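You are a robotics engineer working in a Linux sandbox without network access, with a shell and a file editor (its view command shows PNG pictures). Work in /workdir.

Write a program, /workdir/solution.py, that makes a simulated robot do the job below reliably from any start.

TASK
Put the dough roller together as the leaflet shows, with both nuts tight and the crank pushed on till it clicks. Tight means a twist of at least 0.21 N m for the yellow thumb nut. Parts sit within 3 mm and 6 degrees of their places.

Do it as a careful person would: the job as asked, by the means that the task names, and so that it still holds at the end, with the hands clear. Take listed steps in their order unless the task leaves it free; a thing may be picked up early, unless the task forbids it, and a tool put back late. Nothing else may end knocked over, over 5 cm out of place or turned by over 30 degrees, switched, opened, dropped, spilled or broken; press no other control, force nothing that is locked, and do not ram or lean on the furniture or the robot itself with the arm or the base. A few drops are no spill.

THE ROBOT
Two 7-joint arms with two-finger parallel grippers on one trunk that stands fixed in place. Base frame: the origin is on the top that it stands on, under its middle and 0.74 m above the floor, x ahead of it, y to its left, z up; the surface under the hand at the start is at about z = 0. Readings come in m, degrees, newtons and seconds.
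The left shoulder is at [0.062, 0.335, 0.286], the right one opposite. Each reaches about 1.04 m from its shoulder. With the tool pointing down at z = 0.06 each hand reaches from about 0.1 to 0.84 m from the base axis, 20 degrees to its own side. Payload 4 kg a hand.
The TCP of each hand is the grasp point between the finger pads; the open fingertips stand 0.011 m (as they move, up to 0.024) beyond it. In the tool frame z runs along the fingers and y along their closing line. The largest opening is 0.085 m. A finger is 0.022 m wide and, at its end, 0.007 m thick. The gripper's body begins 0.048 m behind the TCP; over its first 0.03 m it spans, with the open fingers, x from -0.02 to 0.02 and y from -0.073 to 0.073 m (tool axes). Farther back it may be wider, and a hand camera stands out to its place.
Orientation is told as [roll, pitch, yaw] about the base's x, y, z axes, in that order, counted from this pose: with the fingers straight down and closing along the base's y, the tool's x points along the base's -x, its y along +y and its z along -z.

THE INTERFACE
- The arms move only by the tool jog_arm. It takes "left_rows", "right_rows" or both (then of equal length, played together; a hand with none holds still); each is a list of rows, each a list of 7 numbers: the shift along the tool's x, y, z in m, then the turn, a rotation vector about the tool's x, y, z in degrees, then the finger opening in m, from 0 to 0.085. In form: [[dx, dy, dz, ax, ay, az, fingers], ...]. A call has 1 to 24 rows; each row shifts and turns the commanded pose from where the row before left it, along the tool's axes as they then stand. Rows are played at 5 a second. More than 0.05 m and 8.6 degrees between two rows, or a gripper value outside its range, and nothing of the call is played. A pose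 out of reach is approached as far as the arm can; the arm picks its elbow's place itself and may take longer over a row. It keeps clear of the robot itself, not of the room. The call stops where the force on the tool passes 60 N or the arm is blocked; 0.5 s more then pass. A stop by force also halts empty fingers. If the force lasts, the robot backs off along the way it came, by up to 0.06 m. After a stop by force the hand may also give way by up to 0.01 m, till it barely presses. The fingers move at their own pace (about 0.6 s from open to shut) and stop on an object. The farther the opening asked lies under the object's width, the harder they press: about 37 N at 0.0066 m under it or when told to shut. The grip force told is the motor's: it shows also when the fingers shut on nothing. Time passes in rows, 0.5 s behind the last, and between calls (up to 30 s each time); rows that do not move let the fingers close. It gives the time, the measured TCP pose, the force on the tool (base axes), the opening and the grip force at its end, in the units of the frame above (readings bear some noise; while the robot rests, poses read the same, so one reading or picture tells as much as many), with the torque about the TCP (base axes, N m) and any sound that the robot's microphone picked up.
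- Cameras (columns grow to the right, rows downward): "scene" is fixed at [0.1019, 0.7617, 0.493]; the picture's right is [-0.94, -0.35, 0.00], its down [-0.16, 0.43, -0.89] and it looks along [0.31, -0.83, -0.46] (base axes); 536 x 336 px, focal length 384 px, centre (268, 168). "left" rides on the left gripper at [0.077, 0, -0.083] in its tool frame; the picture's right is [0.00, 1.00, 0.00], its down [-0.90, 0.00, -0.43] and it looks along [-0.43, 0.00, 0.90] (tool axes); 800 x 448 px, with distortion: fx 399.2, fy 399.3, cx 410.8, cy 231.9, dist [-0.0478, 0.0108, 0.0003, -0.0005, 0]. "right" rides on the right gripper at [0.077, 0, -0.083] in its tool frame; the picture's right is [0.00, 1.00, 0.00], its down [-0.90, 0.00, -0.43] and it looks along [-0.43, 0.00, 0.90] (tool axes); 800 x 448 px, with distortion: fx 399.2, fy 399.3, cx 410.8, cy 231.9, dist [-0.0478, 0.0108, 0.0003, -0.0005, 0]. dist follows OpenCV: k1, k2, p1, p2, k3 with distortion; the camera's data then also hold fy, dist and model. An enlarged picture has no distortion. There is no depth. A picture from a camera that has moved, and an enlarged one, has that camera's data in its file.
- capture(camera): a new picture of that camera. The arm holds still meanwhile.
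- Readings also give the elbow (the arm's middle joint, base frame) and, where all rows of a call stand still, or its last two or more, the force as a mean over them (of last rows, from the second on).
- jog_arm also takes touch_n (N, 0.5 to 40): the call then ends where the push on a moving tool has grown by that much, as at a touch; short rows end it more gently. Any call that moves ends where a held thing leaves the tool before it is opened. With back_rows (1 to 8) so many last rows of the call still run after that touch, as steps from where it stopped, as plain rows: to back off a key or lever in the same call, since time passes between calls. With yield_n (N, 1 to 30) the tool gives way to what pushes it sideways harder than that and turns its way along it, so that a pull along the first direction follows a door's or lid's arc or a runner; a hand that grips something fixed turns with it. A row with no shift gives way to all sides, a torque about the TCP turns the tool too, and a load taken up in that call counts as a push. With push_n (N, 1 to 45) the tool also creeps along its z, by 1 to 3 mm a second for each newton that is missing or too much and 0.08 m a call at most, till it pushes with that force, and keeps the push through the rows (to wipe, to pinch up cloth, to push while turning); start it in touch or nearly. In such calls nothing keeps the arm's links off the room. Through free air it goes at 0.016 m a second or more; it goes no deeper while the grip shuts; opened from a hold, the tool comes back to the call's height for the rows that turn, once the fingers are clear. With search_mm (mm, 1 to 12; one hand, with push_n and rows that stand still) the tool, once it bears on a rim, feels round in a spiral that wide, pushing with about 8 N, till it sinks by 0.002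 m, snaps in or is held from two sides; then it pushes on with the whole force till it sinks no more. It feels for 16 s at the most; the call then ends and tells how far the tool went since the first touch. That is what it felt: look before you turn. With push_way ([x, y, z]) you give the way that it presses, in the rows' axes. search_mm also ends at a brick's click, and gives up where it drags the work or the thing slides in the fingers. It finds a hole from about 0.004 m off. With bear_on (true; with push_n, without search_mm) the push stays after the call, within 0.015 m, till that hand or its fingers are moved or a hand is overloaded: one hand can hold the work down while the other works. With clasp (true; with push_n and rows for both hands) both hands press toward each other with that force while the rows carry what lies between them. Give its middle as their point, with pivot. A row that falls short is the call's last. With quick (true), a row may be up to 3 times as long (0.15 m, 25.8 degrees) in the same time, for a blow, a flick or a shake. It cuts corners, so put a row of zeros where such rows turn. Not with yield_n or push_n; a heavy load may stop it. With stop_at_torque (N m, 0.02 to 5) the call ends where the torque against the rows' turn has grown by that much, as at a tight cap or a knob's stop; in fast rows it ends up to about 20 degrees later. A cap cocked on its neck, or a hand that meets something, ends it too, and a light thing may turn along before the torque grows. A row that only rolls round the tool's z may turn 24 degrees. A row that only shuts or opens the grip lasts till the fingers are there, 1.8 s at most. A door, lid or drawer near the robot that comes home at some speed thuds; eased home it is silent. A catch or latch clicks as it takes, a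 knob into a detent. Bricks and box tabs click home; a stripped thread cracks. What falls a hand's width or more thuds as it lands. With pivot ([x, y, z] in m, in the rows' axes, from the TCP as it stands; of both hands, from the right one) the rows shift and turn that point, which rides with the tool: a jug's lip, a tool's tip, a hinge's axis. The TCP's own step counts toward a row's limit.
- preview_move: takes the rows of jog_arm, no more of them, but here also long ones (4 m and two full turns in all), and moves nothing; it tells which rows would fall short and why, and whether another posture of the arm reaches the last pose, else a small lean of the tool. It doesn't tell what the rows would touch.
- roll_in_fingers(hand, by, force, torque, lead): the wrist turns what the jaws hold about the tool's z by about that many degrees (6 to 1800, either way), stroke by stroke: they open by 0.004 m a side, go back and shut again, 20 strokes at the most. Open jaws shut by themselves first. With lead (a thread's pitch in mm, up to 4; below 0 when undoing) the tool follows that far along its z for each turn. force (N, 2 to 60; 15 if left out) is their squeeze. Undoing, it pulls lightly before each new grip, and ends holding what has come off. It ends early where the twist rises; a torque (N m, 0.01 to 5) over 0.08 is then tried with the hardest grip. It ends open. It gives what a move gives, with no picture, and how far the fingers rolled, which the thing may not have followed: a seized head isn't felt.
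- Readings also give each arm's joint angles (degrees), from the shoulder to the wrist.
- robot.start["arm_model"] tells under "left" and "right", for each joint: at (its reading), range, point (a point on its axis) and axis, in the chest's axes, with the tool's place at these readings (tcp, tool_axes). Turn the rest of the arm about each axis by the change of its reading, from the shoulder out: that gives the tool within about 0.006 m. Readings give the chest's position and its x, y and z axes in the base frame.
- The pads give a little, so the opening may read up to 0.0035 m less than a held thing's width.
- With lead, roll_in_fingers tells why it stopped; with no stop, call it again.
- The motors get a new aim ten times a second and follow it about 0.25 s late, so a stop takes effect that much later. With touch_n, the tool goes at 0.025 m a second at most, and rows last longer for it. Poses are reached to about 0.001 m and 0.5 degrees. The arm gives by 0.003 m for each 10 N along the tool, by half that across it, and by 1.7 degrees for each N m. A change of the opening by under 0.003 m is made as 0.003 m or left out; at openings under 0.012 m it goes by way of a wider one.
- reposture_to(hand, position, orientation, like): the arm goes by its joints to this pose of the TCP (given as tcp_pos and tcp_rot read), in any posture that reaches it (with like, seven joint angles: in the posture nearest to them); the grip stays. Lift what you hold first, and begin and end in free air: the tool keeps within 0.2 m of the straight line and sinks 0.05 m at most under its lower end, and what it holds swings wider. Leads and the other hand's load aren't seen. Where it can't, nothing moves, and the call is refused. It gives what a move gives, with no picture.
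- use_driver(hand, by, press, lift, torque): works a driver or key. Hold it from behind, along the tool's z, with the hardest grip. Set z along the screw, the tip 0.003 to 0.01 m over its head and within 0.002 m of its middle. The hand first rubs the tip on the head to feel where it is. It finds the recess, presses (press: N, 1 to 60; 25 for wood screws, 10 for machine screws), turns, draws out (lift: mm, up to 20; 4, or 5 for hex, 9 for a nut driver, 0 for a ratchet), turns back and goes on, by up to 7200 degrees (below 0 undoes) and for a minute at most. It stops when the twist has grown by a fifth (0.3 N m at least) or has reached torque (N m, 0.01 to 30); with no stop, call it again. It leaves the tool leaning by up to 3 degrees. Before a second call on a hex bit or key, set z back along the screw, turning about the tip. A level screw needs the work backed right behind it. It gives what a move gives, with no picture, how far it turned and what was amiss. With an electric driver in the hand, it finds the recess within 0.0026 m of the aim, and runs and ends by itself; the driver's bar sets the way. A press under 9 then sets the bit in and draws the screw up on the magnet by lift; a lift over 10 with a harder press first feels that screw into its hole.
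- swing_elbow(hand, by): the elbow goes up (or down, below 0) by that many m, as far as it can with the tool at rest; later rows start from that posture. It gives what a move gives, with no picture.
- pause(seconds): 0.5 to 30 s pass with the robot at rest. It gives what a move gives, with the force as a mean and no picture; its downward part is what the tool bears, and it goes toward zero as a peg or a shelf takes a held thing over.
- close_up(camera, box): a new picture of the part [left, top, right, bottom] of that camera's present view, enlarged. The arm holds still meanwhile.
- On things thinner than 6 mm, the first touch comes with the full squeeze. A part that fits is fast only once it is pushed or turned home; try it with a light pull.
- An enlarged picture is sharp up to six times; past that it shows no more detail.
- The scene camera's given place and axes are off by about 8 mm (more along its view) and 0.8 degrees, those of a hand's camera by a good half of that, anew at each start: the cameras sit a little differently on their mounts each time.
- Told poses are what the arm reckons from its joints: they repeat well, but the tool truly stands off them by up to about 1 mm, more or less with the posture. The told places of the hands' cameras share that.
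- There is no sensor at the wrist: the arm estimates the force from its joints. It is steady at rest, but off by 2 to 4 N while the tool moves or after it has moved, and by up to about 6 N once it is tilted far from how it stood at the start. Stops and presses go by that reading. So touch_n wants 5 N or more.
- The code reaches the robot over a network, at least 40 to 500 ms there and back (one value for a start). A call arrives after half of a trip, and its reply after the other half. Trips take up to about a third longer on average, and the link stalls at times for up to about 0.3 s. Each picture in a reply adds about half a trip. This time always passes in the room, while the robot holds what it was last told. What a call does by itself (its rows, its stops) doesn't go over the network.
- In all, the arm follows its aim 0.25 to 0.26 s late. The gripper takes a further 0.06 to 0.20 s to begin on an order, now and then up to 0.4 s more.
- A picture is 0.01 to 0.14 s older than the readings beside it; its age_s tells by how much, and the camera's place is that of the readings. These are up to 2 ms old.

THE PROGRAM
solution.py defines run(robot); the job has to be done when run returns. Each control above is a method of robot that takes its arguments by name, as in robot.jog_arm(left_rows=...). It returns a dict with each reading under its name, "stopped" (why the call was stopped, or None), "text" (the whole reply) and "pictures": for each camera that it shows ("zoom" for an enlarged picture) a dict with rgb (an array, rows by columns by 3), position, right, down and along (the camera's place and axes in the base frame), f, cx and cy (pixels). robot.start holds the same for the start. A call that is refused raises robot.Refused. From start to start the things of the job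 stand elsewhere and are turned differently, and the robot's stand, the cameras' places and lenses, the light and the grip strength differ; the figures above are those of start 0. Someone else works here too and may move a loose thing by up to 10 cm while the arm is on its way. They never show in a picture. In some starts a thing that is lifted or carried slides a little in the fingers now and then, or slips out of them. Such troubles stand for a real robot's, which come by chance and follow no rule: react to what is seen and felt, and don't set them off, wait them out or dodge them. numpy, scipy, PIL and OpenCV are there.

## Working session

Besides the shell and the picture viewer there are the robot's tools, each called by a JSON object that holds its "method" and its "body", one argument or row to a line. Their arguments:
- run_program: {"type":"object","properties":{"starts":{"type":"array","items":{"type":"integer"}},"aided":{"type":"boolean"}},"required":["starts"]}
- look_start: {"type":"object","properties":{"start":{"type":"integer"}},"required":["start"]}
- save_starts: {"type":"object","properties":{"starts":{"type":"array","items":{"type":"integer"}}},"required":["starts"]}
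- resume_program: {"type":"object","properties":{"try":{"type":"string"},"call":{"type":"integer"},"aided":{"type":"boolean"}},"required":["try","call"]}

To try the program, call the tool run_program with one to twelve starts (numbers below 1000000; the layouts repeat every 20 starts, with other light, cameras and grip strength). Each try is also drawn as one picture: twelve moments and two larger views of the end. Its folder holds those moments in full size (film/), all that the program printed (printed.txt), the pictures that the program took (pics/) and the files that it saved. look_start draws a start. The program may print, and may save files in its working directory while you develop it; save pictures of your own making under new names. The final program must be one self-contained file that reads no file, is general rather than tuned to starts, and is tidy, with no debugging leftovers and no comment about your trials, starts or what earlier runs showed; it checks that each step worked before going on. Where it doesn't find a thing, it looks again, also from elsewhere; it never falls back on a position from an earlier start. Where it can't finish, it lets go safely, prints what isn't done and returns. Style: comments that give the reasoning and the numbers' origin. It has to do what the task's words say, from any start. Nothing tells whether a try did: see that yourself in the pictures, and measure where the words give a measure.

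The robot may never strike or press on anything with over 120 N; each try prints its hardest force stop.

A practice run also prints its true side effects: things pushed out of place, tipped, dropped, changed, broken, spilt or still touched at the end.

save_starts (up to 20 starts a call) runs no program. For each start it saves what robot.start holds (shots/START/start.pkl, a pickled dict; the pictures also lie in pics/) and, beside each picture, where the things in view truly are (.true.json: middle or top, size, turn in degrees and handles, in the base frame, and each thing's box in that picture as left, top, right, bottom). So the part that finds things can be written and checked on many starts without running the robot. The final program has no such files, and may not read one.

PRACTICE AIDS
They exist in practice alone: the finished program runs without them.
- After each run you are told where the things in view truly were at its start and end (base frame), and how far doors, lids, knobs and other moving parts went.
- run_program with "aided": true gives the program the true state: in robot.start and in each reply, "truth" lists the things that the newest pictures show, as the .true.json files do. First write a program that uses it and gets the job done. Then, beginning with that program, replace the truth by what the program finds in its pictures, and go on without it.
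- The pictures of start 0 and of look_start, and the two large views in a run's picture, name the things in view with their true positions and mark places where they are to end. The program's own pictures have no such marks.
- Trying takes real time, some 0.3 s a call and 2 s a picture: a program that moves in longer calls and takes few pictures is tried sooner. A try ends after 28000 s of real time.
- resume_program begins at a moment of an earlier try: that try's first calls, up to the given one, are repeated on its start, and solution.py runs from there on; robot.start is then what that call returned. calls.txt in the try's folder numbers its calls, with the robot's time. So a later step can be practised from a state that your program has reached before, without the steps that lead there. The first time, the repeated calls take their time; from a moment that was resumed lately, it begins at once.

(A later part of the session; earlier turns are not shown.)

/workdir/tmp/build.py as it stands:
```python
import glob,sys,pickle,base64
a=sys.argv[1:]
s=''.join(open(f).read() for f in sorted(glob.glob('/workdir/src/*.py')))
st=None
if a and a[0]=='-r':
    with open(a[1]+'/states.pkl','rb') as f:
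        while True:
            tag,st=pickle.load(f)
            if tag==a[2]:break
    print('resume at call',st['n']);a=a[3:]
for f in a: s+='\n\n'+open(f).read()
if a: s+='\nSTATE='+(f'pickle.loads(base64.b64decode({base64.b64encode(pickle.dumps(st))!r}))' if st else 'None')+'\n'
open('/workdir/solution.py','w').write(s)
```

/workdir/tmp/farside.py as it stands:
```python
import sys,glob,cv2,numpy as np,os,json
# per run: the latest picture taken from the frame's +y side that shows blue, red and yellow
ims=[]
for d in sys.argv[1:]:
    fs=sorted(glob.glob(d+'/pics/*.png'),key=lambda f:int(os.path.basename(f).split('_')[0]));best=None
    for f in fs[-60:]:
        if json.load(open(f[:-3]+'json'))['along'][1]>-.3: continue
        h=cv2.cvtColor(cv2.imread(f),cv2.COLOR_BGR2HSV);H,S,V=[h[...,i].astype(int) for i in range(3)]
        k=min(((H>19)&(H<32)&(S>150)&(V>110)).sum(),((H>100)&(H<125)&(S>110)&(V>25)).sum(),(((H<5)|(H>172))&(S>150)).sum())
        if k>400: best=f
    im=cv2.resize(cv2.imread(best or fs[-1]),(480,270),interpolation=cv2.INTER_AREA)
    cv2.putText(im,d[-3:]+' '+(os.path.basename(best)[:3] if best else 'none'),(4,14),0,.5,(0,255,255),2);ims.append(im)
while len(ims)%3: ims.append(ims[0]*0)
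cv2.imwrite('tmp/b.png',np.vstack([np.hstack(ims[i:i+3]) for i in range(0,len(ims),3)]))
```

View /workdir/tmp/a.png

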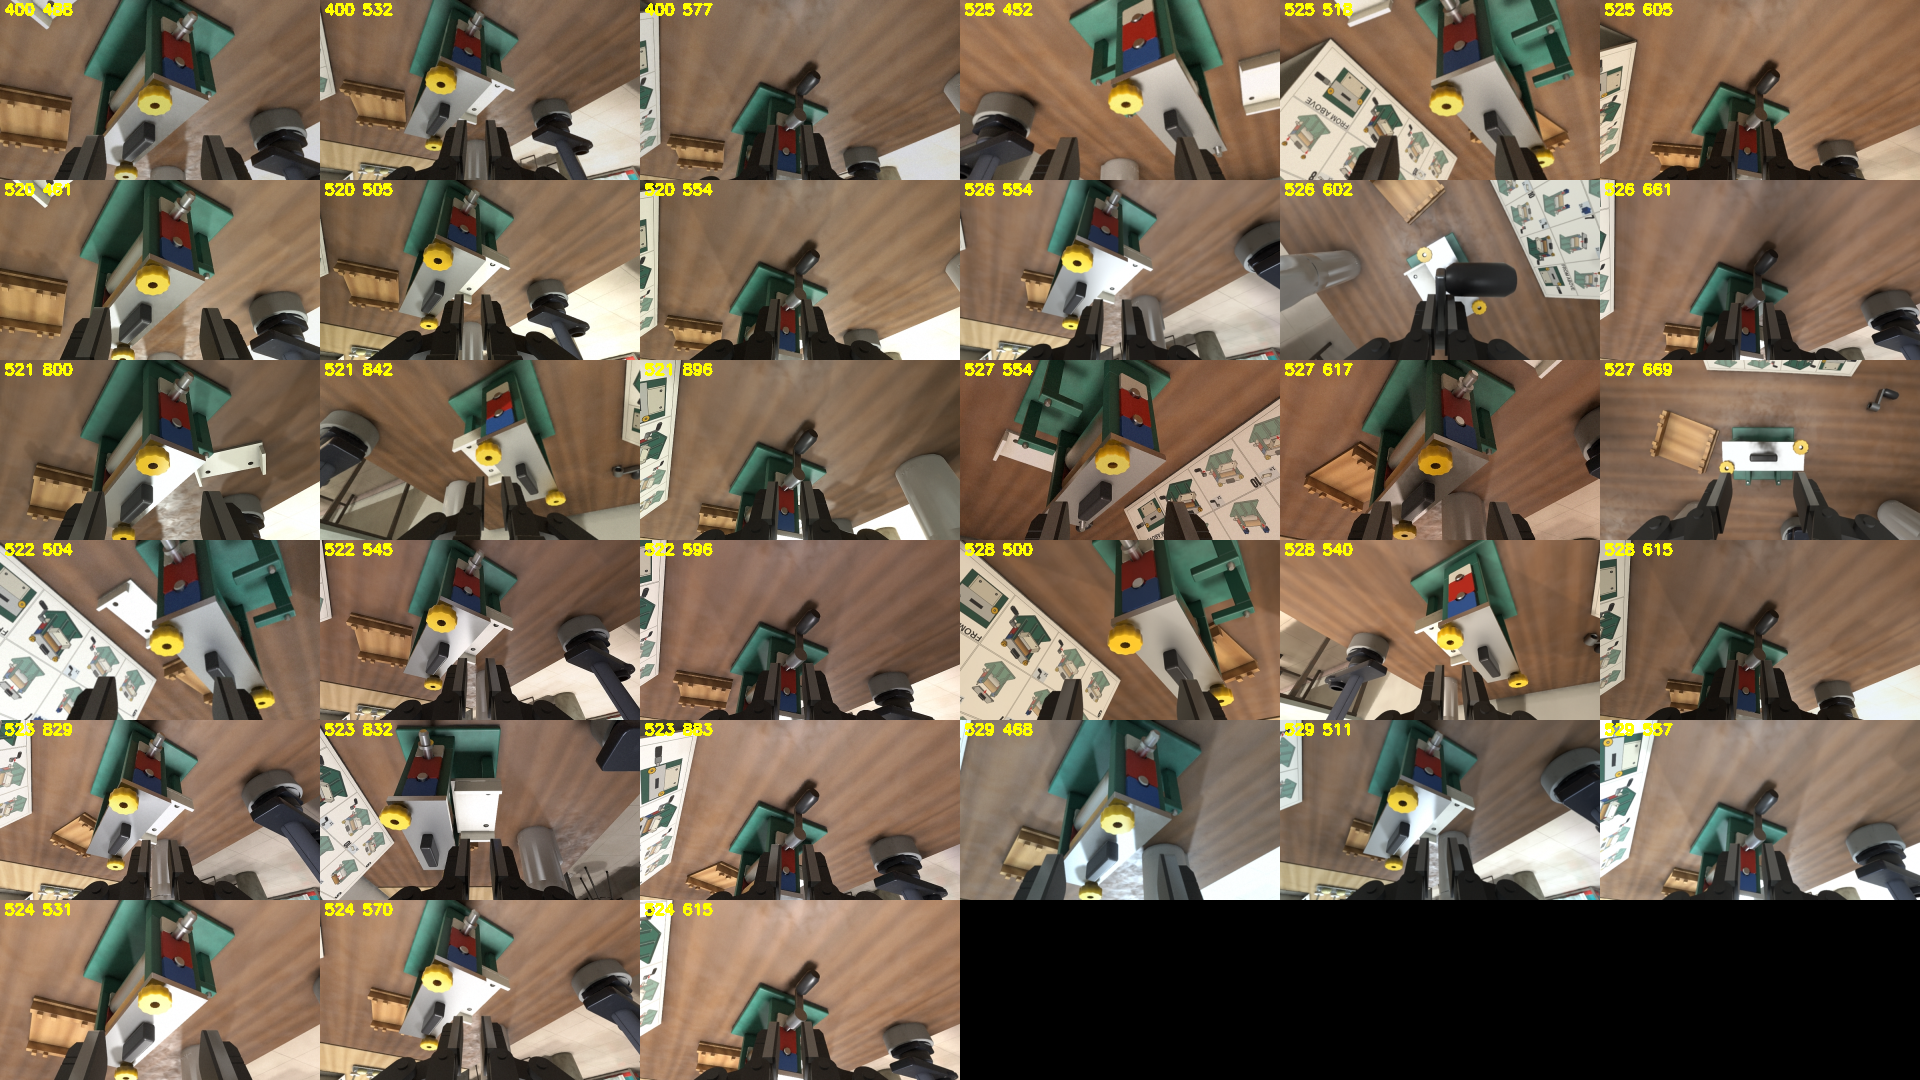

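```bash
cd /workdir && python3 tmp/farside.py runs/039_start{400,520,522,523,524,526,528,529}; python3 tmp/build.py tmp/spy.py tmp/tail_f.py tmp/tail_l.py; python3 -c "import ast;ast.parse(open('solution.py').read())"; cat src/b_parts.py
```

```text
# ---------------------------------------------------------------- the kit
# Sizes are in mm, measured on enlarged pictures of the parts. The frame's origin is under the middle of its foot;
# its x points away from the feed table's brackets and its -y to the crank's side.

SLOT_X, SLOT_Y = 20.0, 75.4
FOOT_TOP, SILL, POST_TOP, STUD_TOP = 14.0, 50.0, 150.0, 168.5
STUDS = [(SLOT_X - 21.6, SLOT_Y), (SLOT_X + 21.6, -SLOT_Y)]
PEG_X, PEG_Y, BRACKET_TOP, PEG_TOP = -60.4, 40.2, 89.5, 95.5
WHITE_HEIGHT, RED_HEIGHT, BLUE_HEIGHT = 26.6, 42.8, 29.1
PLATE_THICK, HANDLE_TOP, COLLAR_FACE, SHAFT_END = 7.0, 29.0, -104.5, -119.4
CRANK_ARM, HUB_LENGTH, CRANK_SEAT = 49.7, 25.0, -103.5


def frame_shape():
    solids = [box((-80, 80), (-92, 92), (1, FOOT_TOP), 1.5, 'green')]
    for side, stud in zip((1, -1), STUDS):
        post, bracket = (side * (SLOT_Y - 7), side * (SLOT_Y + 7)), (side * (PEG_Y - 6), side * (PEG_Y + 6))
        solids += [box((SLOT_X - 29.7, SLOT_X + 29.7), post, (10, SILL), 1.2, 'green'),
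                   box((SLOT_X - 29.7, SLOT_X - 13.6), post, (SILL - 2, POST_TOP), 1.2, 'green'),
                   box((SLOT_X + 13.6, SLOT_X + 29.7), post, (SILL - 2, POST_TOP), 1.2, 'green'),
                   lathe(2, (*stud, 0), [(POST_TOP, 4), (STUD_TOP - 2.6, 4), (STUD_TOP, 2.85)], 'steel'),
                   box((-70.3, -52.4), bracket, (10, BRACKET_TOP), 1.2, 'green'),
                   box((-70.3, -22.2), bracket, (BRACKET_TOP - 12, BRACKET_TOP), 1.2, 'green'),
                   lathe(2, (PEG_X, side * PEG_Y, 0), [(BRACKET_TOP, 4), (PEG_TOP - 2.1, 4), (PEG_TOP, 2.4)], 'steel')]
    return Shape(solids)


def block_shape(height, notch_below, notch_above, shade):
    """A core that slides between two posts, with a flange on either face and notches for the shafts."""
    solids = []
    for half, ys in ((18, (7.8, 11.7)), (18, (-11.7, -7.8)), (13, (-7.8, 7.8))):
        corners = [(half, 2), (half, height - 2), (half - 2, height), (half - 2, 0)]
        corners += [(8.4, height), (3.5, height - 6.5)] if notch_above else [(0, height)]
        corners += [(8.4, 0), (3.5, 6.5)] if notch_below else [(0, 0)]
        solids += [slab([(side * x, z) for x, z in corners], ys, 0, shade) for side in (1, -1)]
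        solids.append(box((-3.5, 3.5), ys, (6.5 * notch_below, height - 6.5 * notch_above), 0, shade))
    return Shape(solids)


def roller_shape(shade, long_stub):
    def turned(profile, shade='steel'):
        return lathe(1, (0, 0, 0), profile, shade)

    solids = [turned([(-62.2, 18), (-60.2, 20), (60.2, 20), (62.2, 18)], shade), turned([(62.2, 6), (89, 6)]),
              turned([(-62.2, 6), (-100 if long_stub else -89, 6)])]
    if long_stub:
        solids += [turned([(-100, 9), (COLLAR_FACE, 9)]),
                   turned([(COLLAR_FACE, 6), (SHAFT_END + 2.8, 6), (SHAFT_END, 4)])]
    # A steel end face mirrors the table, so its rim shows more clearly than its outline.
    return Shape(solids, [(1, side, (0, side * 62.2, 0), 18) for side in (1, -1)])


FRAME = frame_shape()
# The plate's rim mirrors the table, so only its top face shows an outline.
PLATE_SHAPE = Shape([box((-31, 31), (-87.5, 87.5), (PLATE_THICK - 0.3, PLATE_THICK), 0, 'steel'),
                     box((-6.3, 6.3), (-27.4, 27.4), (PLATE_THICK, PLATE_THICK + 3), 0, 'dark'),
                     box((-6.8, 6.8), (-27.5, 27.5), (PLATE_THICK - 1.5, HANDLE_TOP), 1.5, 'dark')],
                    [(2, 1, (x - SLOT_X, y, PLATE_THICK), 5.1) for x, y in STUDS])
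NUT_SHAPE = Shape([lathe(2, (0, 0, 0), [(7, 14.5), (18, 14.5)], 'yellow'),
                   lathe(2, (0, 0, 0), [(0, 9), (7, 9)], 'yellow')],
                  [(2, 1, (0, 0, 18), 4.4), (2, -1, (0, 0, 0), 4.4)])
FEED_SHAPE = Shape([box((-34, 34), (-62, 62), (0, 6), 0, 'white')]
                   + [box((-34, 28), (side * 56, side * 62), (5, 26), 0.5, 'white') for side in (1, -1)],
                   [(2, face, (-18.1, side * PEG_Y, 3 + 3 * face), 4.85) for side in (1, -1) for face in (1, -1)])
# The crank's origin is in the mouth of its hub, which opens toward +y; its arm points along -z.
CRANK_SHAPE = Shape([lathe(1, (0, 0, 0), [(0, 12), (-HUB_LENGTH, 12)], 'steel'),
                     box((-6.5, 6.5), (-HUB_LENGTH, -18), (-55.6, 0), 0.5, 'steel'),
                     lathe(1, (0, 0, -CRANK_ARM), [(-25, 8.9), (-31, 11.6), (-65, 11.6), (-71, 8.9)], 'dark')],
                    [(1, 1, (0, 0, 0), 8.2)])
# The stand on which the rollers wait, 40 mm either side of its middle: a board, two rails, and lugs beside each shaft.
# Only the board's rims are modelled, or its wood would blot out the wooden roller that lies over it.
REST_FLOOR, REST_AXIS = 8.0, 33.5
ROLLER_REST = Shape([box((side * 60, side * 70), (-85, 85), (0, REST_FLOOR), 0, 'wood') for side in (1, -1)]
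                    + [box((-70, 70), (y - 5, y + 5), (0, 28), 0, 'wood') for y in (75, -75)]
                    + [box((x - 5, x + 5), (y - 5, y + 5), (28, 36), 0, 'wood')
                       for x in (52, 28, -28, -52) for y in (75, -75)])
# The flat things on which a fallen part may stay, with the heights of their floors.
FLOORS = {FRAME: FOOT_TOP, ROLLER_REST: REST_FLOOR, PLATE_SHAPE: PLATE_THICK, FEED_SHAPE: 6.0}
# The leaflet's stand is a wedge; its origin is the middle of the sheet's lower edge, and its z runs up the sheet.
LEAFLET_LEAN = 28
LEAFLET = Shape([slab([(0, 0), (0, 300), (170, 90)], (-210, 210))])


def fingertip(opening):
    """How far the fingertips stand beyond the TCP: the fingers swing on links of 57.5 mm, 37 mm out when open."""
    return np.sqrt(0.0575 ** 2 - (opening / 2 - 0.0057) ** 2) - 0.0331


# A way to hold a part: the tool's pose in the part's axes, and the part's width between the pads.
Grip = collections.namedtuple('Grip', 'pose width')


def pinches(point, closing, width, beyond, angles=(0,), approach=(0, 0, -1)):
    """Grips across a point, with the fingertips that far beyond it, swung by these angles about the closing line."""
    grips = []
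    for angle, flip in itertools.product(angles, (0, 180)):
        pose = shift(*np.multiply(point, MM))
        pose[:3, :3] = np.column_stack([np.cross(closing, approach), closing, approach])
        pose = pose @ turn(y=angle) @ turn(z=flip) @ shift(z=beyond * MM - fingertip(width * MM))
        grips.append(Grip(pose, width * MM))
    return grips


def standing(shape, pose):
    """The pose raised or lowered till the shape touches the table."""
    return raised(pose, -apply(pose, shape.corners)[:, 2].min())


def lying(shape, *turns):
    """Poses of the shape on the table, turned by each of these rotation vectors."""
    return [standing(shape, turn(*vector)) for vector in turns]


def tipped(shape, pose, axis, angle):
    """The standing pose tipped on to an edge; None unless it would rock back even from half as far again."""
    middle = shift(*apply(pose, shape.middle))
    poses = [standing(shape, middle @ turn(*axis * angle * share) @ inv(middle) @ pose) for share in (1, 1.4, 1.5)]
    return poses[0] if apply(poses[2], shape.middle)[2] >= apply(poses[1], shape.middle)[2] else None


class Kind:
    """One sort of part.

    rests: the ways it can lie on the table, from the handiest on; twins: turns that leave it looking the same;
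    round_about: the axis about which any turn does so; grips: those it can be mounted with; spare_grips: those that
    serve to turn it over or move it."""

    def __init__(self, name, shape, rests, twins, grips, spare_grips=(), round_about=None):
        self.name, self.shape, self.rests, self.round_about = name, shape, rests, round_about
        self.twins = [np.eye(4)] + list(twins)
        self.grips, self.spare_grips = list(grips), list(spare_grips)
        # The shade that most of it has.
        self.shade = shape.shades[np.prod(shape.box_halves, axis=1).argmax()]
        cells = [np.linspace(-half, half, int(half.max() / 0.01) + 2) + middle
                 for middle, half in zip(shape.box_middles, shape.box_halves)]
        spots = np.vstack([list(itertools.product(*cell.T)) for cell in cells])
        spots = spots[np.unique(np.round(spots / 0.012), axis=0, return_index=True)[1]]
        self.balls = np.column_stack([spots, np.zeros(len(spots))])

    def offset(self, pose, other):
        """How far (m) and by how much (degrees) two poses differ, leaving out turns that change nothing."""
        distance = np.linalg.norm(apply(pose, self.shape.middle) - apply(other, self.shape.middle))
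        if self.round_about is None:
            return distance, min(np.linalg.norm(rotvec(inv(pose @ twin) @ other)) for twin in self.twins)
        axis = self.round_about
        return distance, min(angle_between((pose @ twin)[:3, axis], other[:3, axis]) for twin in self.twins)

    def same(self, pose, other, metres, degrees):
        distance, angle = self.offset(pose, other)
        return distance < metres and angle < degrees

    def rank(self, pose):
        """Which of its rests the pose is nearest to."""
        return int(np.argmin([min(np.linalg.norm(((pose @ twin)[2] - rest[2]) * [1, 1, 1, 10]) for twin in self.twins)
                              for rest in self.rests]))

    def poses_at(self, spot, rest):
        """The rest brought to that spot, at the headings worth trying; long parts need finer steps."""
        upright = tilt_of(rest) < 1
        yaws = range(0, 180 if upright and len(self.twins) > 1 else 360, 15 if self.shape.radius < 0.06 else 8)
        return [shift(*spot[:2]) @ turn(z=yaw) @ shift(*-apply(rest, self.shape.middle)[:2]) @ rest
                for yaw in ([0] if upright and self.round_about == 2 else yaws)]


class Part:
    """One part, where it is and how well it was seen there; doubtful while it is not sure which way up it lies."""

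    def __init__(self, kind, pose, score=0.0, doubtful=False):
        self.kind, self.pose, self.score, self.doubtful = kind, pose, score, doubtful

    @property
    def body(self):
        return self.kind.shape, self.pose

    @property
    def middle(self):
        return apply(self.pose, self.kind.shape.middle)

    @property
    def top(self):
        """The point of its upper side that lies over its midmost piece."""
        shape = self.kind.shape
        above = apply(self.pose, shape.box_middles[cdist(shape.box_middles, [shape.middle]).argmin()]) + 0.1 * Z
        # A hair off the vertical, the ray runs along none of the faces.
        ray = np.array([1e-4, 2e-4, -1])
        return above + ray * shape.ray_depths(shift(*-above) @ self.pose, ray[None]).min()


X, Y, Z = np.eye(3)
LEANS = (0, 10, -10, 20, -20, 30, -30)
ALL_ROUND = range(0, 360, 15)


def block_kind(shade, height, notch_below, notch_above):
    shape = block_shape(height, notch_below, notch_above, shade)
    rests = lying(shape, (0, 0, 0), (0, 90, 0), (90, 0, 0))
    if notch_below != notch_above:
        rests += lying(shape, (0, 180, 0))
    # Held by its flanges near the top, a block gets deepest into its slot before the hand meets the frame.
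    grips = pinches((0, 0, height - 8), Y, 23.4, 7, LEANS)
    middle = (0, 0, height / 2)
    # The shallower of these grips stay above a nut or a plate that lies against the block.
    spare = [grip for closing, width, beyond in ((Y, 23.4, 2), (Y, 23.4, -5), (X, 36, 1), (X, 36, -5))
             for grip in pinches(middle, closing, width, beyond, ALL_ROUND)]
    return Kind(f'{shade} block', shape, rests, [turn(z=180)], grips, spare)


def roller_kind(name, shade, long_stub):
    shape = roller_shape(shade, long_stub)
    # One that has rolled against something may still be free near one end.
    spare = [grip for y in (40, -40) for grip in pinches((0, y, 0), X, 40, 8, (*LEANS, 45, -45))]
    return Kind(name, shape, [shift(z=REST_AXIS * MM), *lying(shape, (0, 0, 0))], [] if long_stub else [turn(z=180)],
                pinches((0, 0, 0), X, 40, 10, LEANS), spare, round_about=1)


WHITE = block_kind('white', WHITE_HEIGHT, False, True)
RED = block_kind('red', RED_HEIGHT, True, True)
BLUE = block_kind('blue', BLUE_HEIGHT, True, False)
STEEL = roller_kind('steel roller', 'steel', True)
WOOD = roller_kind('wooden roller', 'wood', False)
ROLLERS = (STEEL, WOOD)
PLATE = Kind('top plate', PLATE_SHAPE, [np.eye(4)], [turn(z=180)], pinches((0, 0, 19), X, 13, 8, LEANS),
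             pinches((0, 0, 19), X, 13, 6, (40, -40, 50, -50)))
AROUND = [(np.cos(angle), np.sin(angle), 0) for angle in np.radians(range(0, 180, 30))]
NUT = Kind('thumb nut', NUT_SHAPE, lying(NUT_SHAPE, (0, 0, 0), (0, 90, 0), (0, 180, 0)),
           [turn(z=angle) for angle in range(30, 360, 30)],
           [grip for closing in AROUND for grip in pinches((0, 0, 12.5), closing, 29.5, 7)],
           [grip for closing in AROUND for z in (12.5, 9) for grip in pinches((0, 0, z), closing, 29.5, 2, ALL_ROUND)],
           round_about=2)
# The feed table is held by a side wall. It is turned by a wall's faces or ends, or by its edges when upside down. On
# its far edge it leans by 17 degrees, since the walls end 6 mm short of that.
ASLANT = (30, -30, 45, -45, 60, -60)
FEED = Kind('feed table', FEED_SHAPE,
            lying(FEED_SHAPE, (0, 0, 0), (0, -90, 0), (0, 107, 0), (90, 0, 0), (-90, 0, 0), (180, 0, 0)), [],
            [grip for side in (1, -1) for grip in pinches((-6, side * 59, 17), Y, 6, 8, LEANS)],
            [grip for side in (1, -1) for grip in pinches((-3, side * 59, 19), Y, 6, 3, ASLANT)
             + pinches((-3, side * 59, 18), X, 62, 2, ASLANT) + pinches((0, side * 45, 3), X, 68, 8, ASLANT, Z)])
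# The crank is held by its arm's faces, midway between hub and handle: then a pad pushes it on, not just friction.
CRANK = Kind('crank', CRANK_SHAPE, lying(CRANK_SHAPE, (0, -90, 0), (0, 90, 0)), [],
             [grip for up in (1, -1) for grip in pinches((0, -21.5, -25), Y, 7, 5, approach=(-up, 0, 0))],
             [grip for up in (1, -1) for grip in pinches((0, -3.5, 0), Z, 24, 5, LEANS, (-up, 0, 0))])


def at(x, y, z):
    return shift(x * MM, y * MM, z * MM)


# One of the leaflet's steps, in the frame's axes. goals: the poses that count as seated. waypoints: where, in mm from
# the seat, the part is lined up by eye; the last one lies just outside what guides it home. slide: how many mm it may
# be left to slide down its guides, where the hand cannot follow it all the way.
Step = collections.namedtuple('Step', 'kind goals waypoints slide')
WHITE_TOP = SILL + WHITE_HEIGHT
RED_TOP = WHITE_TOP + RED_HEIGHT
# A shaft of 6 mm radius lies in a notch 6.5 mm deep.
LOWER_AXIS, UPPER_AXIS = WHITE_TOP - 0.5, RED_TOP - 0.5


def from_above(kind, x, y, z, heights, slide=0):
    return Step(kind, [at(x, y, z) @ twin for twin in kind.twins], [(0, 0, height - z) for height in heights], slide)


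def block_steps(kind, z):
    """The posts guide a block once it is 10 mm between them."""
    slide = min(POST_TOP - 10 - z, 50)
    return [from_above(kind, SLOT_X, side * SLOT_Y, z, (STUD_TOP + 12, POST_TOP + 4), slide) for side in (1, -1)]


STEPS = [*block_steps(WHITE, SILL),
         from_above(STEEL, SLOT_X, 0, LOWER_AXIS, (STUD_TOP + 35, LOWER_AXIS + 24), 6),
         *block_steps(RED, WHITE_TOP),
         from_above(WOOD, SLOT_X, 0, UPPER_AXIS, (STUD_TOP + 35, UPPER_AXIS + 24), 6),
         *block_steps(BLUE, RED_TOP),
         from_above(PLATE, SLOT_X, 0, POST_TOP, (STUD_TOP + 25, STUD_TOP + 4)),
         *[from_above(NUT, *stud, POST_TOP + PLATE_THICK, (STUD_TOP + 25, STUD_TOP + 5)) for stud in STUDS],
         # The feed table's far edge ends under the top plate, so it comes in from the near side.
         Step(FEED, [at(PEG_X + 18.1, 0, BRACKET_TOP)],
              [(-25, 0, 95), (-20, 0, 16), (0, 0, PEG_TOP + 4 - BRACKET_TOP)], 0),
         # The crank goes on at any angle.
         Step(CRANK, [at(SLOT_X, CRANK_SEAT, LOWER_AXIS) @ turn(y=angle) for angle in range(-90, 91, 5)],
              [(0, -45, 60), (0, -35, 0), (0, SHAFT_END - CRANK_SEAT - 6, 0)], 0)]
```

View /workdir/tmp/b.png

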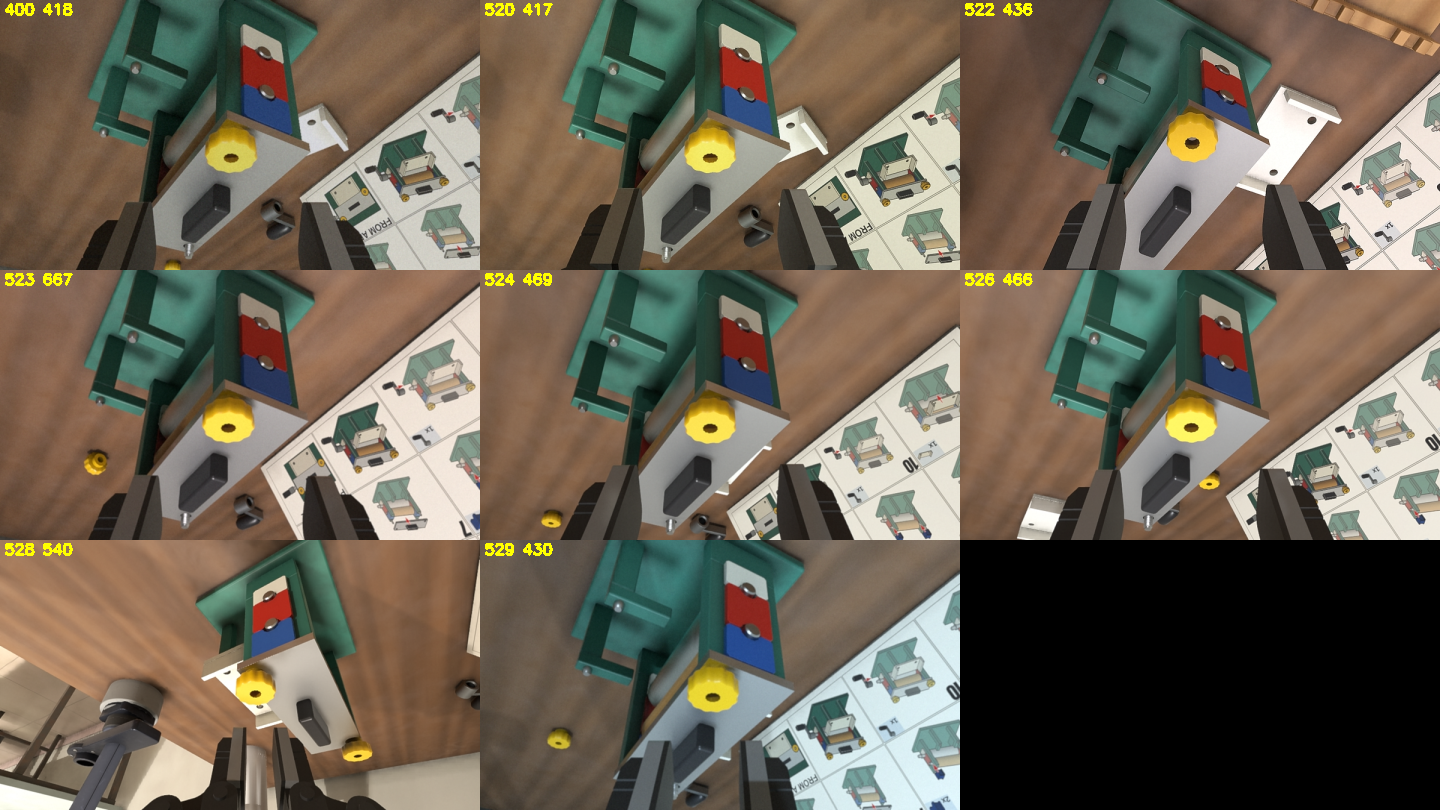

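{"method": "run_program", "body": {
  "starts": [120,121,123],
  "aided": true
}}

```text
start 120: the program ran to its end; ended at 385 s after 151 calls; force stops 0; side effects: none; picture: runs/041_start120/film.png
truly, at the start (base frame, m): white bearing block middle [0.478, 0.048, 0.013], turned 60.0 degrees; red bearing block middle [0.195, 0.188, 0.021], turned -136.0 degrees; red bearing block middle [0.42, -0.23, 0.021], turned -102.0 degrees; blue bearing block middle [0.274, 0.334, 0.015], turned 27.0 degrees; blue bearing block middle [0.419, -0.515, 0.015], turned 158.0 degrees; steel roller middle [0.403, 0.21, 0.034], turned 13.0 degrees; wooden roller middle [0.478, 0.242, 0.034], turned 13.0 degrees; top plate middle [0.298, -0.367, 0.015], turned 10.0 degrees; feed table middle [0.469, -0.094, 0.013], turned -115.0 degrees; crank middle [0.556, -0.252, 0.012], turned -9.0 degrees; yellow thumb nut middle [0.491, -0.495, 0.009], turned 108.0 degrees; yellow thumb nut middle [0.48, -0.222, 0.009], turned -86.0 degrees; dough roller frame middle [0.315, -0.04, 0.084], turned -90.0 degrees; leaflet middle [0.648, 0.027, 0.133], turned -89.0 degrees; roller rest middle [0.439, 0.233, 0.018], turned -77.0 degrees
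truly, at the end (base frame, m): white bearing block middle [0.478, 0.048, 0.013], turned 60.0 degrees; white bearing block middle [0.141, -0.175, 0.013], turned 20.0 degrees; red bearing block middle [0.195, 0.188, 0.021], turned -136.0 degrees; red bearing block middle [0.42, -0.23, 0.021], turned -102.0 degrees; blue bearing block middle [0.274, 0.334, 0.015], turned 27.0 degrees; blue bearing block middle [0.419, -0.515, 0.015], turned 158.0 degrees; steel roller middle [0.403, 0.21, 0.034], turned 13.0 degrees; wooden roller middle [0.478, 0.242, 0.034], turned 13.0 degrees; top plate middle [0.298, -0.367, 0.015], turned 10.0 degrees; feed table middle [0.4, 0.441, 0.062], turned -91.0 degrees; crank middle [0.556, -0.252, 0.012], turned -9.0 degrees; yellow thumb nut middle [0.491, -0.495, 0.009], turned 108.0 degrees; yellow thumb nut middle [0.48, -0.222, 0.009], turned -86.0 degrees

start 121: the program ran to its end; ended at 521 s after 227 calls; force stops 0; side effects: none; picture: runs/041_start121/film.png
truly, at the start (base frame, m): white bearing block middle [0.069, 0.148, 0.013], turned 88.0 degrees; white bearing block middle [0.273, -0.437, 0.013], turned -46.0 degrees; red bearing block middle [0.084, 0.215, 0.021], turned -107.0 degrees; red bearing block middle [0.441, -0.478, 0.021], turned -37.0 degrees; blue bearing block middle [0.228, 0.09, 0.015], turned -125.0 degrees; blue bearing block middle [0.252, -0.342, 0.015], turned -51.0 degrees; steel roller middle [0.323, 0.127, 0.034], turned 6.0 degrees; wooden roller middle [0.401, 0.15, 0.034], turned 6.0 degrees; top plate middle [0.418, -0.329, 0.015], turned -6.0 degrees; feed table middle [0.133, -0.113, 0.013], turned -131.0 degrees; crank middle [0.544, -0.492, 0.012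], turned -3.0 degrees; yellow thumb nut middle [0.463, -0.155, 0.009], turned -12.0 degrees; leaflet middle [0.624, -0.125, 0.133], turned -90.0 degrees; dough roller frame middle [0.315, -0.14, 0.084], turned -90.0 degrees; roller rest middle [0.361, 0.146, 0.018], turned -84.0 degrees
truly, at the end (base frame, m): white bearing block middle [0.069, 0.148, 0.013], turned 88.0 degrees; white bearing block middle [0.273, -0.437, 0.013], turned -46.0 degrees; red bearing block middle [0.084, 0.215, 0.021], turned -107.0 degrees; red bearing block middle [0.441, -0.478, 0.021], turned -37.0 degrees; blue bearing block middle [0.228, 0.09, 0.015], turned -125.0 degrees; blue bearing block middle [0.252, -0.342, 0.015], turned -51.0 degrees; steel roller middle [0.323, 0.127, 0.034], turned 6.0 degrees; wooden roller middle [0.401, 0.15, 0.034], turned 6.0 degrees; top plate middle [0.418, -0.329, 0.015], turned -6.0 degrees; feed table middle [0.478, 0.268, 0.017], turned -140.0 degrees; crank middle [0.544, -0.492, 0.012], turned -3.0 degrees; yellow thumb nut middle [0.135, -0.486, 0.009], turned 31.0 degrees
Trouble: no clear way for the left hand.

start 123: the program ran to its end; ended at 387 s after 171 calls; force stops 0; side effects: none; picture: runs/041_start123/film.png
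truly, at the start (base frame, m): white bearing block middle [0.121, 0.106, 0.013], turned 128.0 degrees; white bearing block middle [0.091, -0.053, 0.013], turned -40.0 degrees; red bearing block middle [0.047, 0.12, 0.021], turned -46.0 degrees; red bearing block middle [0.064, -0.119, 0.021], turned -24.0 degrees; blue bearing block middle [0.168, 0.31, 0.015], turned 25.0 degrees; blue bearing block middle [0.191, -0.046, 0.015], turned 174.0 degrees; steel roller middle [0.27, 0.396, 0.034], turned -24.0 degrees; wooden roller middle [0.349, 0.377, 0.034], turned -24.0 degrees; top plate middle [0.26, -0.349, 0.015], turned 7.0 degrees; feed table middle [0.397, -0.082, 0.013], turned -91.0 degrees; crank middle [0.513, -0.188, 0.012], turned -16.0 degrees; yellow thumb nut middle [0.254, -0.133, 0.009], turned 13.0 degrees; yellow thumb nut middle [0.286, -0.035, 0.009], turned -128.0 degrees; roller rest middle [0.313, 0.393, 0.018], turned -114.0 degrees; dough roller frame middle [0.265, 0.11, 0.084], turned -90.0 degrees; leaflet middle [0.559, 0.148, 0.133], turned -90.0 degrees
truly, at the end (base frame, m): white bearing block middle [0.121, 0.106, 0.013], turned 128.0 degrees; white bearing block middle [0.091, -0.053, 0.013], turned -40.0 degrees; red bearing block middle [0.047, 0.12, 0.021], turned -46.0 degrees; red bearing block middle [0.064, -0.119, 0.021], turned -24.0 degrees; blue bearing block middle [0.168, 0.31, 0.015], turned 25.0 degrees; blue bearing block middle [0.191, -0.046, 0.015], turned 174.0 degrees; steel roller middle [0.27, 0.396, 0.034], turned -24.0 degrees; wooden roller middle [0.349, 0.377, 0.034], turned -24.0 degrees; top plate middle [0.26, -0.349, 0.015], turned 7.0 degrees; feed table middle [0.502, 0.5, 0.013], turned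 -150.0 degrees; crank middle [0.513, -0.188, 0.012], turned -16.0 degrees; yellow thumb nut middle [0.254, -0.133, 0.009], turned 13.0 degrees; yellow thumb nut middle [0.286, -0.035, 0.009], turned -128.0 degrees; roller rest middle [0.313, 0.393, 0.018], turned -114.0 degrees
```

```bash
cd /workdir && for s in 120 121 123; do echo == $s; tmp/ev runs/041_start$s 160; grep -E '^SKIP' runs/041_start$s/log.txt; done
```

```text
== 120
EXAMINE feed table [400. 440. 62.] -> feed table [399 441 62. ] 3 0
SKIP the right arm stopped on its way: None
SKIP reposture_to was refused: it found no way there; nothing moved
SKIP no plan to lay on 2
SKIP no plan to lay on 4
== 121
EXAMINE feed table [ 132 -110 13. ] -> feed table [ 132 -109 13. ] 0 -45
DROP feed table on (2,) [107]
EXAMINE feed table [494 351 30] -> feed table [494 351 30] 2 -60
PLAN feed table left 11 [494 351 30] rank 2 tilt 47 table 2s
PRINT no clear way for the left hand.
PLAN feed table left 11 [495 353 30] rank 2 tilt 47 table 1s
EXAMINE feed table [503 339 19] -> feed table [502 340 13. ] 0 -31
PLAN feed table left 0 [502 340 13. ] rank 0 tilt 0 0s
GOT feed (2,)
SKIP the left hand stopped short: stopped in row 6 (left hand): the held thing left the tool; the commanded pose is now the measured one
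SKIP no plan to lay on 3
SKIP the right arm stopped on its way: stopped (right hand): the held thing left the tool; the commanded pose is now the measured one
== 123
DROP feed table on (2,) [107]
EXAMINE feed table [480 579 30] -> feed table [480 579 30] 2 66
PLAN feed table left 11 [480 579 30] rank 2 tilt 62 table 8s
EXAMINE feed table [499 501 13. ] -> feed table [500 500 13. ] 0 -60
PLAN feed table left 0 [500 500 13. ] rank 0 tilt 0 0s
GOT feed (2,)
SKIP the feed table lies otherwise than it seemed
SKIP no plan to lay on 4
SKIP no plan to lay on 3
```

```bash
cd /workdir && cat src/h_plan.py src/j_job.py
```

```text
# ---------------------------------------------------------------- choosing a hand and a grip

# How to take a part: clearance is how far the fingers open beyond it on either side.
Take = collections.namedtuple('Take', 'cost arm part grip clearance')
# Where to bring it: to a goal in the frame, to be let go that high above it; or else to a pose on the table.
Plan = collections.namedtuple('Plan', 'cost take goal slide table_pose')
# How high the hand stays above a part to look at it, and how far each finger opens to let one go.
HOVER, RELEASE = 0.07, 0.004


def points_down(tool):
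    """Whether the hand can work on the table so. Its closing line must be about level, or it would push things away."""
    return tool[2, 2] < -0.45 and abs(tool[2, 1]) < 0.15


def cheapest(choices):
    return min(filter(None, choices), key=lambda choice: choice.cost, default=None)


class Planner:
    """Rates the ways to do one step, as things stand. A cost of 1 is about as bad as a lean of 25 degrees."""

    def __init__(self, cell, step, failures):
        self.cell, self.step, self.failures = cell, step, failures
        # The other arm waits at its parking place meanwhile.
        self.others = {cell.other(arm): np.vstack(arm.balls(arm.solve(arm.park), WIDE)) for arm in cell.arms}
        self.seatings, self.onwards = {}, {}

    def gap(self, arm, tool, opening, bodies):
        """How far the arm keeps from everything with its tool there; -1 where that is out of reach."""
        joints = arm.solve(tool)
        return -1.0 if joints is None else self.cell.gap(arm, joints, bodies, self.others[arm], opening, tool)

    @staticmethod
    def posture_cost(arm, tool):
        """An upright hand near its shoulder is placed most exactly, and joints at their limits cannot correct."""
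        joints = arm.solve(tool)
        room = np.minimum(joints - arm.LOWEST, arm.HIGHEST - joints).min()
        return (tilt_of(tool) / 25) ** 2 + max(12 - room, 0) / 6 + np.linalg.norm(tool[:2, 3] - arm.shoulder[:2])

    def take(self, arm, part, pose, grip):
        """How to take the part, or set it down, at that pose on the table; None where it can't be done."""
        tool = pose @ grip.pose
        if not points_down(tool) or arm.solve(tool) is None:
            return None
        hand, bodies, takes = placed(tool, hand_balls(round(grip.width / MM))), self.cell.bodies(part), []
        if (hand[:, 2] - hand[:, 3]).min() < apply(pose, part.kind.shape.corners)[:, 2].min() + 1.5 * MM:
            return None
        for clearance in (0.010, 0.005):
            gap, opening = 0.1, min(grip.width + 2 * clearance, WIDE)
            for height in (0, 0.025, 0.05, HOVER + 0.01):
                gap = min(gap, self.gap(arm, raised(tool, height), opening, bodies)) if gap > 0.003 else gap
            if gap > 0.003:
                cost = self.posture_cost(arm, tool) + max(0.015 - gap, 0) / 0.004 + (0.010 - clearance) / 0.005
                takes.append(Take(cost + 3 * self.failures[arm, id(grip)], arm, part, grip, clearance))
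            if not -0.008 < gap < 0.015:
                break
        return cheapest(takes)

    def seating(self, arm, grip):
        """The best (cost, goal, slide) for a part that is held so, or None."""
        if (arm, id(grip)) not in self.seatings:
            rated = [found for goal in self.step.goals if (found := self.rate_goal(arm, grip, goal))]
            self.seatings[arm, id(grip)] = min(rated, key=lambda found: found[0], default=None)
        return self.seatings[arm, id(grip)]

    def rate_goal(self, arm, grip, goal):
        frame, bodies = self.cell.frame, self.cell.bodies()
        tools = [frame @ at(*waypoint) @ goal @ grip.pose for waypoint in self.step.waypoints]
        gap = min(self.gap(arm, tool, grip.width, bodies) for tool in tools)
        for slide in np.arange(0, self.step.slide + 1, 2) * MM if gap > 0.003 else ():
            tool = raised(frame @ goal @ grip.pose, slide)
            if min(self.gap(arm, tool, grip.width + spare, bodies) for spare in (2 * RELEASE, 0)) > 0.0025:
                return self.posture_cost(arm, tool) + slide / 0.015 + max(0.010 - gap, 0) / 0.004, goal, slide
        return None

    def direct(self, part, pose):
        """The best way to take the part from that pose straight to its seat, or None."""
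        plans = []
        for arm, grip in itertools.product(self.cell.arms, part.kind.grips):
            if (take := self.take(arm, part, pose, grip)) and (seating := self.seating(arm, grip)):
                plans.append(Plan(take.cost + seating[0], take, *seating[1:], None))
        return cheapest(plans)

    def free_spots(self, arm, part):
        """Places with room for the part and an open hand: at a handy distance from the shoulder, and at a greater
        one, where the hand can also lean back."""
        grid = np.array([(x, y, 0.02) for x in np.arange(0.12, 0.52, 0.02) for y in np.arange(-0.6, 0.61, 0.02)])
        grid = grid[[self.cell.on_table(point, 0.16) for point in grid]]
        room = np.min([shape.distance(pose, grid) for shape, pose in self.cell.bodies(part)], axis=0)
        room -= part.kind.shape.radius
        reach = np.linalg.norm(grid[:, :2] - arm.shoulder[:2], axis=1)
        way, spots = np.linalg.norm(grid - part.middle, axis=1), []
        for wanted in (0.38, 0.38, 0.48, 0.58, 0.58):
            merit = np.minimum(room, 0.08) - 0.3 * np.abs(reach - wanted) - 0.03 * way
            if room.max() > 0.01:
                spots.append(grid[np.where(room > 0.01, merit, -1).argmax(), :2])
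                room[np.linalg.norm(grid[:, :2] - spots[-1], axis=1) < 0.07] = 0
        return spots

    def layings(self, take, rest):
        """(cost, pose, pose once settled) of the ways to set the part down in the open, on that rest.

        The wrist can seldom turn a part by a full quarter turn; the last of it is left to the part's weight."""
        arm, part, shape = take.arm, take.part, take.part.kind.shape
        # Of the rest's look-alikes, the one in which the hand points down most.
        rest = min((rest @ twin for twin in part.kind.twins), key=lambda alike: (alike @ take.grip.pose)[2, 2])
        rest = shift(*-apply(rest, shape.middle)[:2]) @ rest
        tool = rest @ take.grip.pose
        tips = [(tip, pose) for tip in (0, 12, -12, 24, -24)
                if (pose := tipped(shape, rest, tool[:3, 1], tip)) is not None
                and (tip == 0 or tilt_of(pose @ take.grip.pose) < tilt_of(tool) > 35)]
        places = [shift(*spot) @ turn(z=yaw) for spot in self.free_spots(arm, part) for yaw in range(0, 360, 30)]
        return [(down.cost + abs(tip) / 6, place @ pose, place @ rest) for place in places for tip, pose in tips
                if (down := self.take(arm, part, place @ pose, take.grip))]

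    def onward(self, part, pose):
        """Roughly what it will cost to go on from that pose: to the seat, or by a turn to a better rest."""
        kind, key = part.kind, (part, pose.tobytes())
        if key not in self.onwards:
            if kind in ROLLERS or kind.rank(pose) == 0:
                costs = [plan.cost for plan in [self.direct(part, pose)] if plan]
            else:
                turns = [(grip, rest @ grip.pose) for grip in kind.spare_grips for rest in kind.rests[:kind.rank(pose)]]
                costs = [10 + take.cost + (tilt_of(tool) / 25) ** 2 for grip, tool in turns if points_down(tool)
                         for arm in self.cell.arms if (take := self.take(arm, part, pose, grip))]
            self.onwards[key] = min(costs, default=np.inf)
        return self.onwards[key]

    def via_table(self, part, ranks):
        """The best way to set the part down on the first of these rests that it can be turned to."""
        kind, plans = part.kind, []
        takes = [take for arm, grip in itertools.product(self.cell.arms, kind.grips + kind.spare_grips)
                 if (take := self.take(arm, part, part.pose, grip))]
        for rank in ranks:
            for take in sorted(takes, key=lambda take: take.cost):
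                if plans and take.cost > cheapest(plans).take.cost + 3:
                    break
                layings = self.layings(take, kind.rests[-1 if kind in ROLLERS else rank])
                for cost, pose, settled in sorted(layings, key=lambda laying: laying[0])[:20]:
                    if kind is self.step.kind:
                        cost += self.onward(part, settled)
                    if cost < np.inf:
                        plans.append(Plan(take.cost + cost, take, None, 0.0, pose))
            if plans:
                break
        return cheapest(plans)

    def handier(self, part):
        """Set it down where it can be taken to its seat, or at least turn it to a better rest."""
        return self.via_table(part, range(max(part.kind.rank(part.pose), 1)))

    def aside(self, part, wanted):
        """Make room: move a wanted part, or one beside it, into the open as it lies."""
        distance = min(gap_to_bodies(placed(part.pose, part.kind.balls), [other.body]) for other in wanted)
        if distance < 0.06 and (plan := self.via_table(part, [part.kind.rank(part.pose)])):
            return plan._replace(cost=plan.take.cost + max(distance, 0) / 0.01 + 5 * self.failures[part.kind])
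        return None

    def ways_out(self, part):
        """(room at its end, shift) of the straight ways along which the part can slide, the roomiest first."""
        bodies = self.cell.bodies(part) + self.cell.walls
        columns = np.vstack([beads(arm.shoulder * [1, 1, 0], arm.shoulder, 0.05) for arm in self.cell.arms])

        def room(way):
            balls = placed(shift(*way) @ part.pose, part.kind.balls)
            return min(gap_to_bodies(balls, bodies), gap_to_balls(balls, columns))

        # Lifted by 5 mm, it is clear of what it lies on; it may graze what it touches now.
        lift, ways = 0.005 * Z, []
        least = min(room(lift), 0.003) - 0.002
        for bearing in range(0, 360, 15):
            along = turn(z=bearing)[:3, 0]
            # Crosswise, a roller would only roll from under the fingers.
            if part.kind not in ROLLERS or abs(along @ part.pose[:3, 1]) > 0.9:
                steps = [along * length for length in np.arange(0.01, 0.101, 0.01)]
                free = itertools.takewhile(lambda way: room(way + lift) > least, steps)
                ends = [(min(room(way), 0.06) - 0.1 * way @ along, way) for way in list(free)[2:]
                        if self.cell.on_table(part.middle + way, 0.06)]
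                ways += sorted(ends, key=lambda end: -end[0])[:1]
        return sorted(ways, key=lambda way: -way[0])

    def drag(self, part):
        """The best way to draw the part into the open under the shut fingertips; the plan's grip has no width."""
        top, bodies, ways, plans = part.top, self.cell.bodies(part), self.ways_out(part), []
        slants = [(0, 0), *itertools.product((20, 35, 50, 65), range(0, 360, 90))]
        for arm, bearing, (lean, spin) in itertools.product(self.cell.arms, range(0, 360, 15), slants):
            tool = turn(z=bearing) @ turn(y=lean) @ turn(z=spin) @ TOOL_DOWN
            # Leaning fingertips touch with their lowest edge.
            balls = placed(tool, hand_balls(0))
            bottoms = balls[:, :3] - balls[:, 3:] * Z
            tool[:3, 3] = top - bottoms[bottoms[:, 2] < bottoms[:, 2].min() + 0.5 * MM].mean(0)

            def clear(way):
                return all(self.gap(arm, shift(*way * share) @ tool @ shift(z=-back), 0.0, bodies) > 0.003
                           for share, back in ((0, 0), (0, 0.03), (0, HOVER), (0.3, 0), (0.6, 0), (1, 0), (1, HOVER)))

            if clear(np.zeros(3)) and (found := next((each for each in ways if clear(each[1])), None)):
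                cost = self.posture_cost(arm, tool) + (0.06 - found[0]) / 0.015 + self.failures[arm]
                take = Take(cost, arm, part, Grip(inv(part.pose) @ tool, 0.0), 0.0)
                plans.append(Plan(3 + cost + 5 * self.failures[part.kind], take, None, 0.0,
                                  shift(*found[1]) @ part.pose))
        return cheapest(plans)

    def best(self, parts, balked=False):
        """balked: whether the part has escaped the fingers time and again, so that it had better be shifted first."""
        if not parts:
            raise Hopeless(f'the {self.step.kind.name} is nowhere to be seen')
        plan = ((balked and cheapest(map(self.drag, parts)))
                or cheapest(self.direct(part, part.pose) for part in parts) or cheapest(map(self.handier, parts))
                or cheapest([*(self.aside(part, parts) for part in self.cell.loose), *map(self.drag, parts)]))
        if plan is None:
            raise Hopeless(f'no hand can take the {self.step.kind.name} as it lies')
        return plan


# ---------------------------------------------------------------- the job

TRIES = 16
# A picture that shows next to nothing can make a fit break down; that is met like any other trouble.
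TROUBLES = (Trouble, ValueError, cv2.error)


def mount(survey, step):
    """Do one step of the leaflet, starting afresh after each trouble."""
    cell, failures, handling, misses = survey.cell, collections.Counter(), None, 0
    for _ in range(TRIES):
        try:
            if handling:
                # A part that has been lost is first looked for where the hand was.
                survey.last_seen[handling.kind] = handling.arm.pose[:3, 3]
                if handling.recover():
                    return
            handling = None
            plan = Planner(cell, step, failures).best(survey.parts(step.kind), balked=misses >= 3)
            manner = {NUT: Screwing, CRANK: Cranking}.get(step.kind, Handling) if plan.take.grip.width else Dragging
            handling = manner(survey, step, plan)
            if handling.carry_out():
                return
            failures[handling.kind] += 1
            handling, misses = None, 0
        except Hopeless:
            raise
        except TROUBLES as trouble:
            print(f'Trouble: {trouble}.')
            if handling:
                for culprit in (handling.arm, (handling.arm, id(handling.grip))):
                    failures[culprit] += 0.2 if isinstance(trouble, Moved) else 1
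                misses = 0 if handling.shifted else misses + 1
    if not (handling and handling.recover()):
        raise Trouble(f'the {step.kind.name} could not be mounted')


def clear_hands(cell):
    """Park both arms. A part that could not be put anywhere is first lowered till it rests on something."""
    for arm in cell.arms:
        try:
            if arm.load:
                above = arm.pose
                arm.feel(raised(above, -above[2, 3]), 7)
                arm.load = None
                arm.set_opening(arm.opening + 2 * RELEASE)
                arm.line(above, 0.012)
            cell.send_home(arm)
        except Trouble as trouble:
            print(f'Trouble: {trouble}.')


def run(robot):
    cell, done = Cell(robot), 0
    try:
        survey = Survey(cell)
        survey.begin()
        for step in STEPS:
            mount(survey, step)
            done += 1
        print('The dough roller is put together.')
    except TROUBLES as trouble:
        print(f'Stopped: {trouble}. Not mounted:', ', '.join(step.kind.name for step in STEPS[done:]))
    clear_hands(cell)
```

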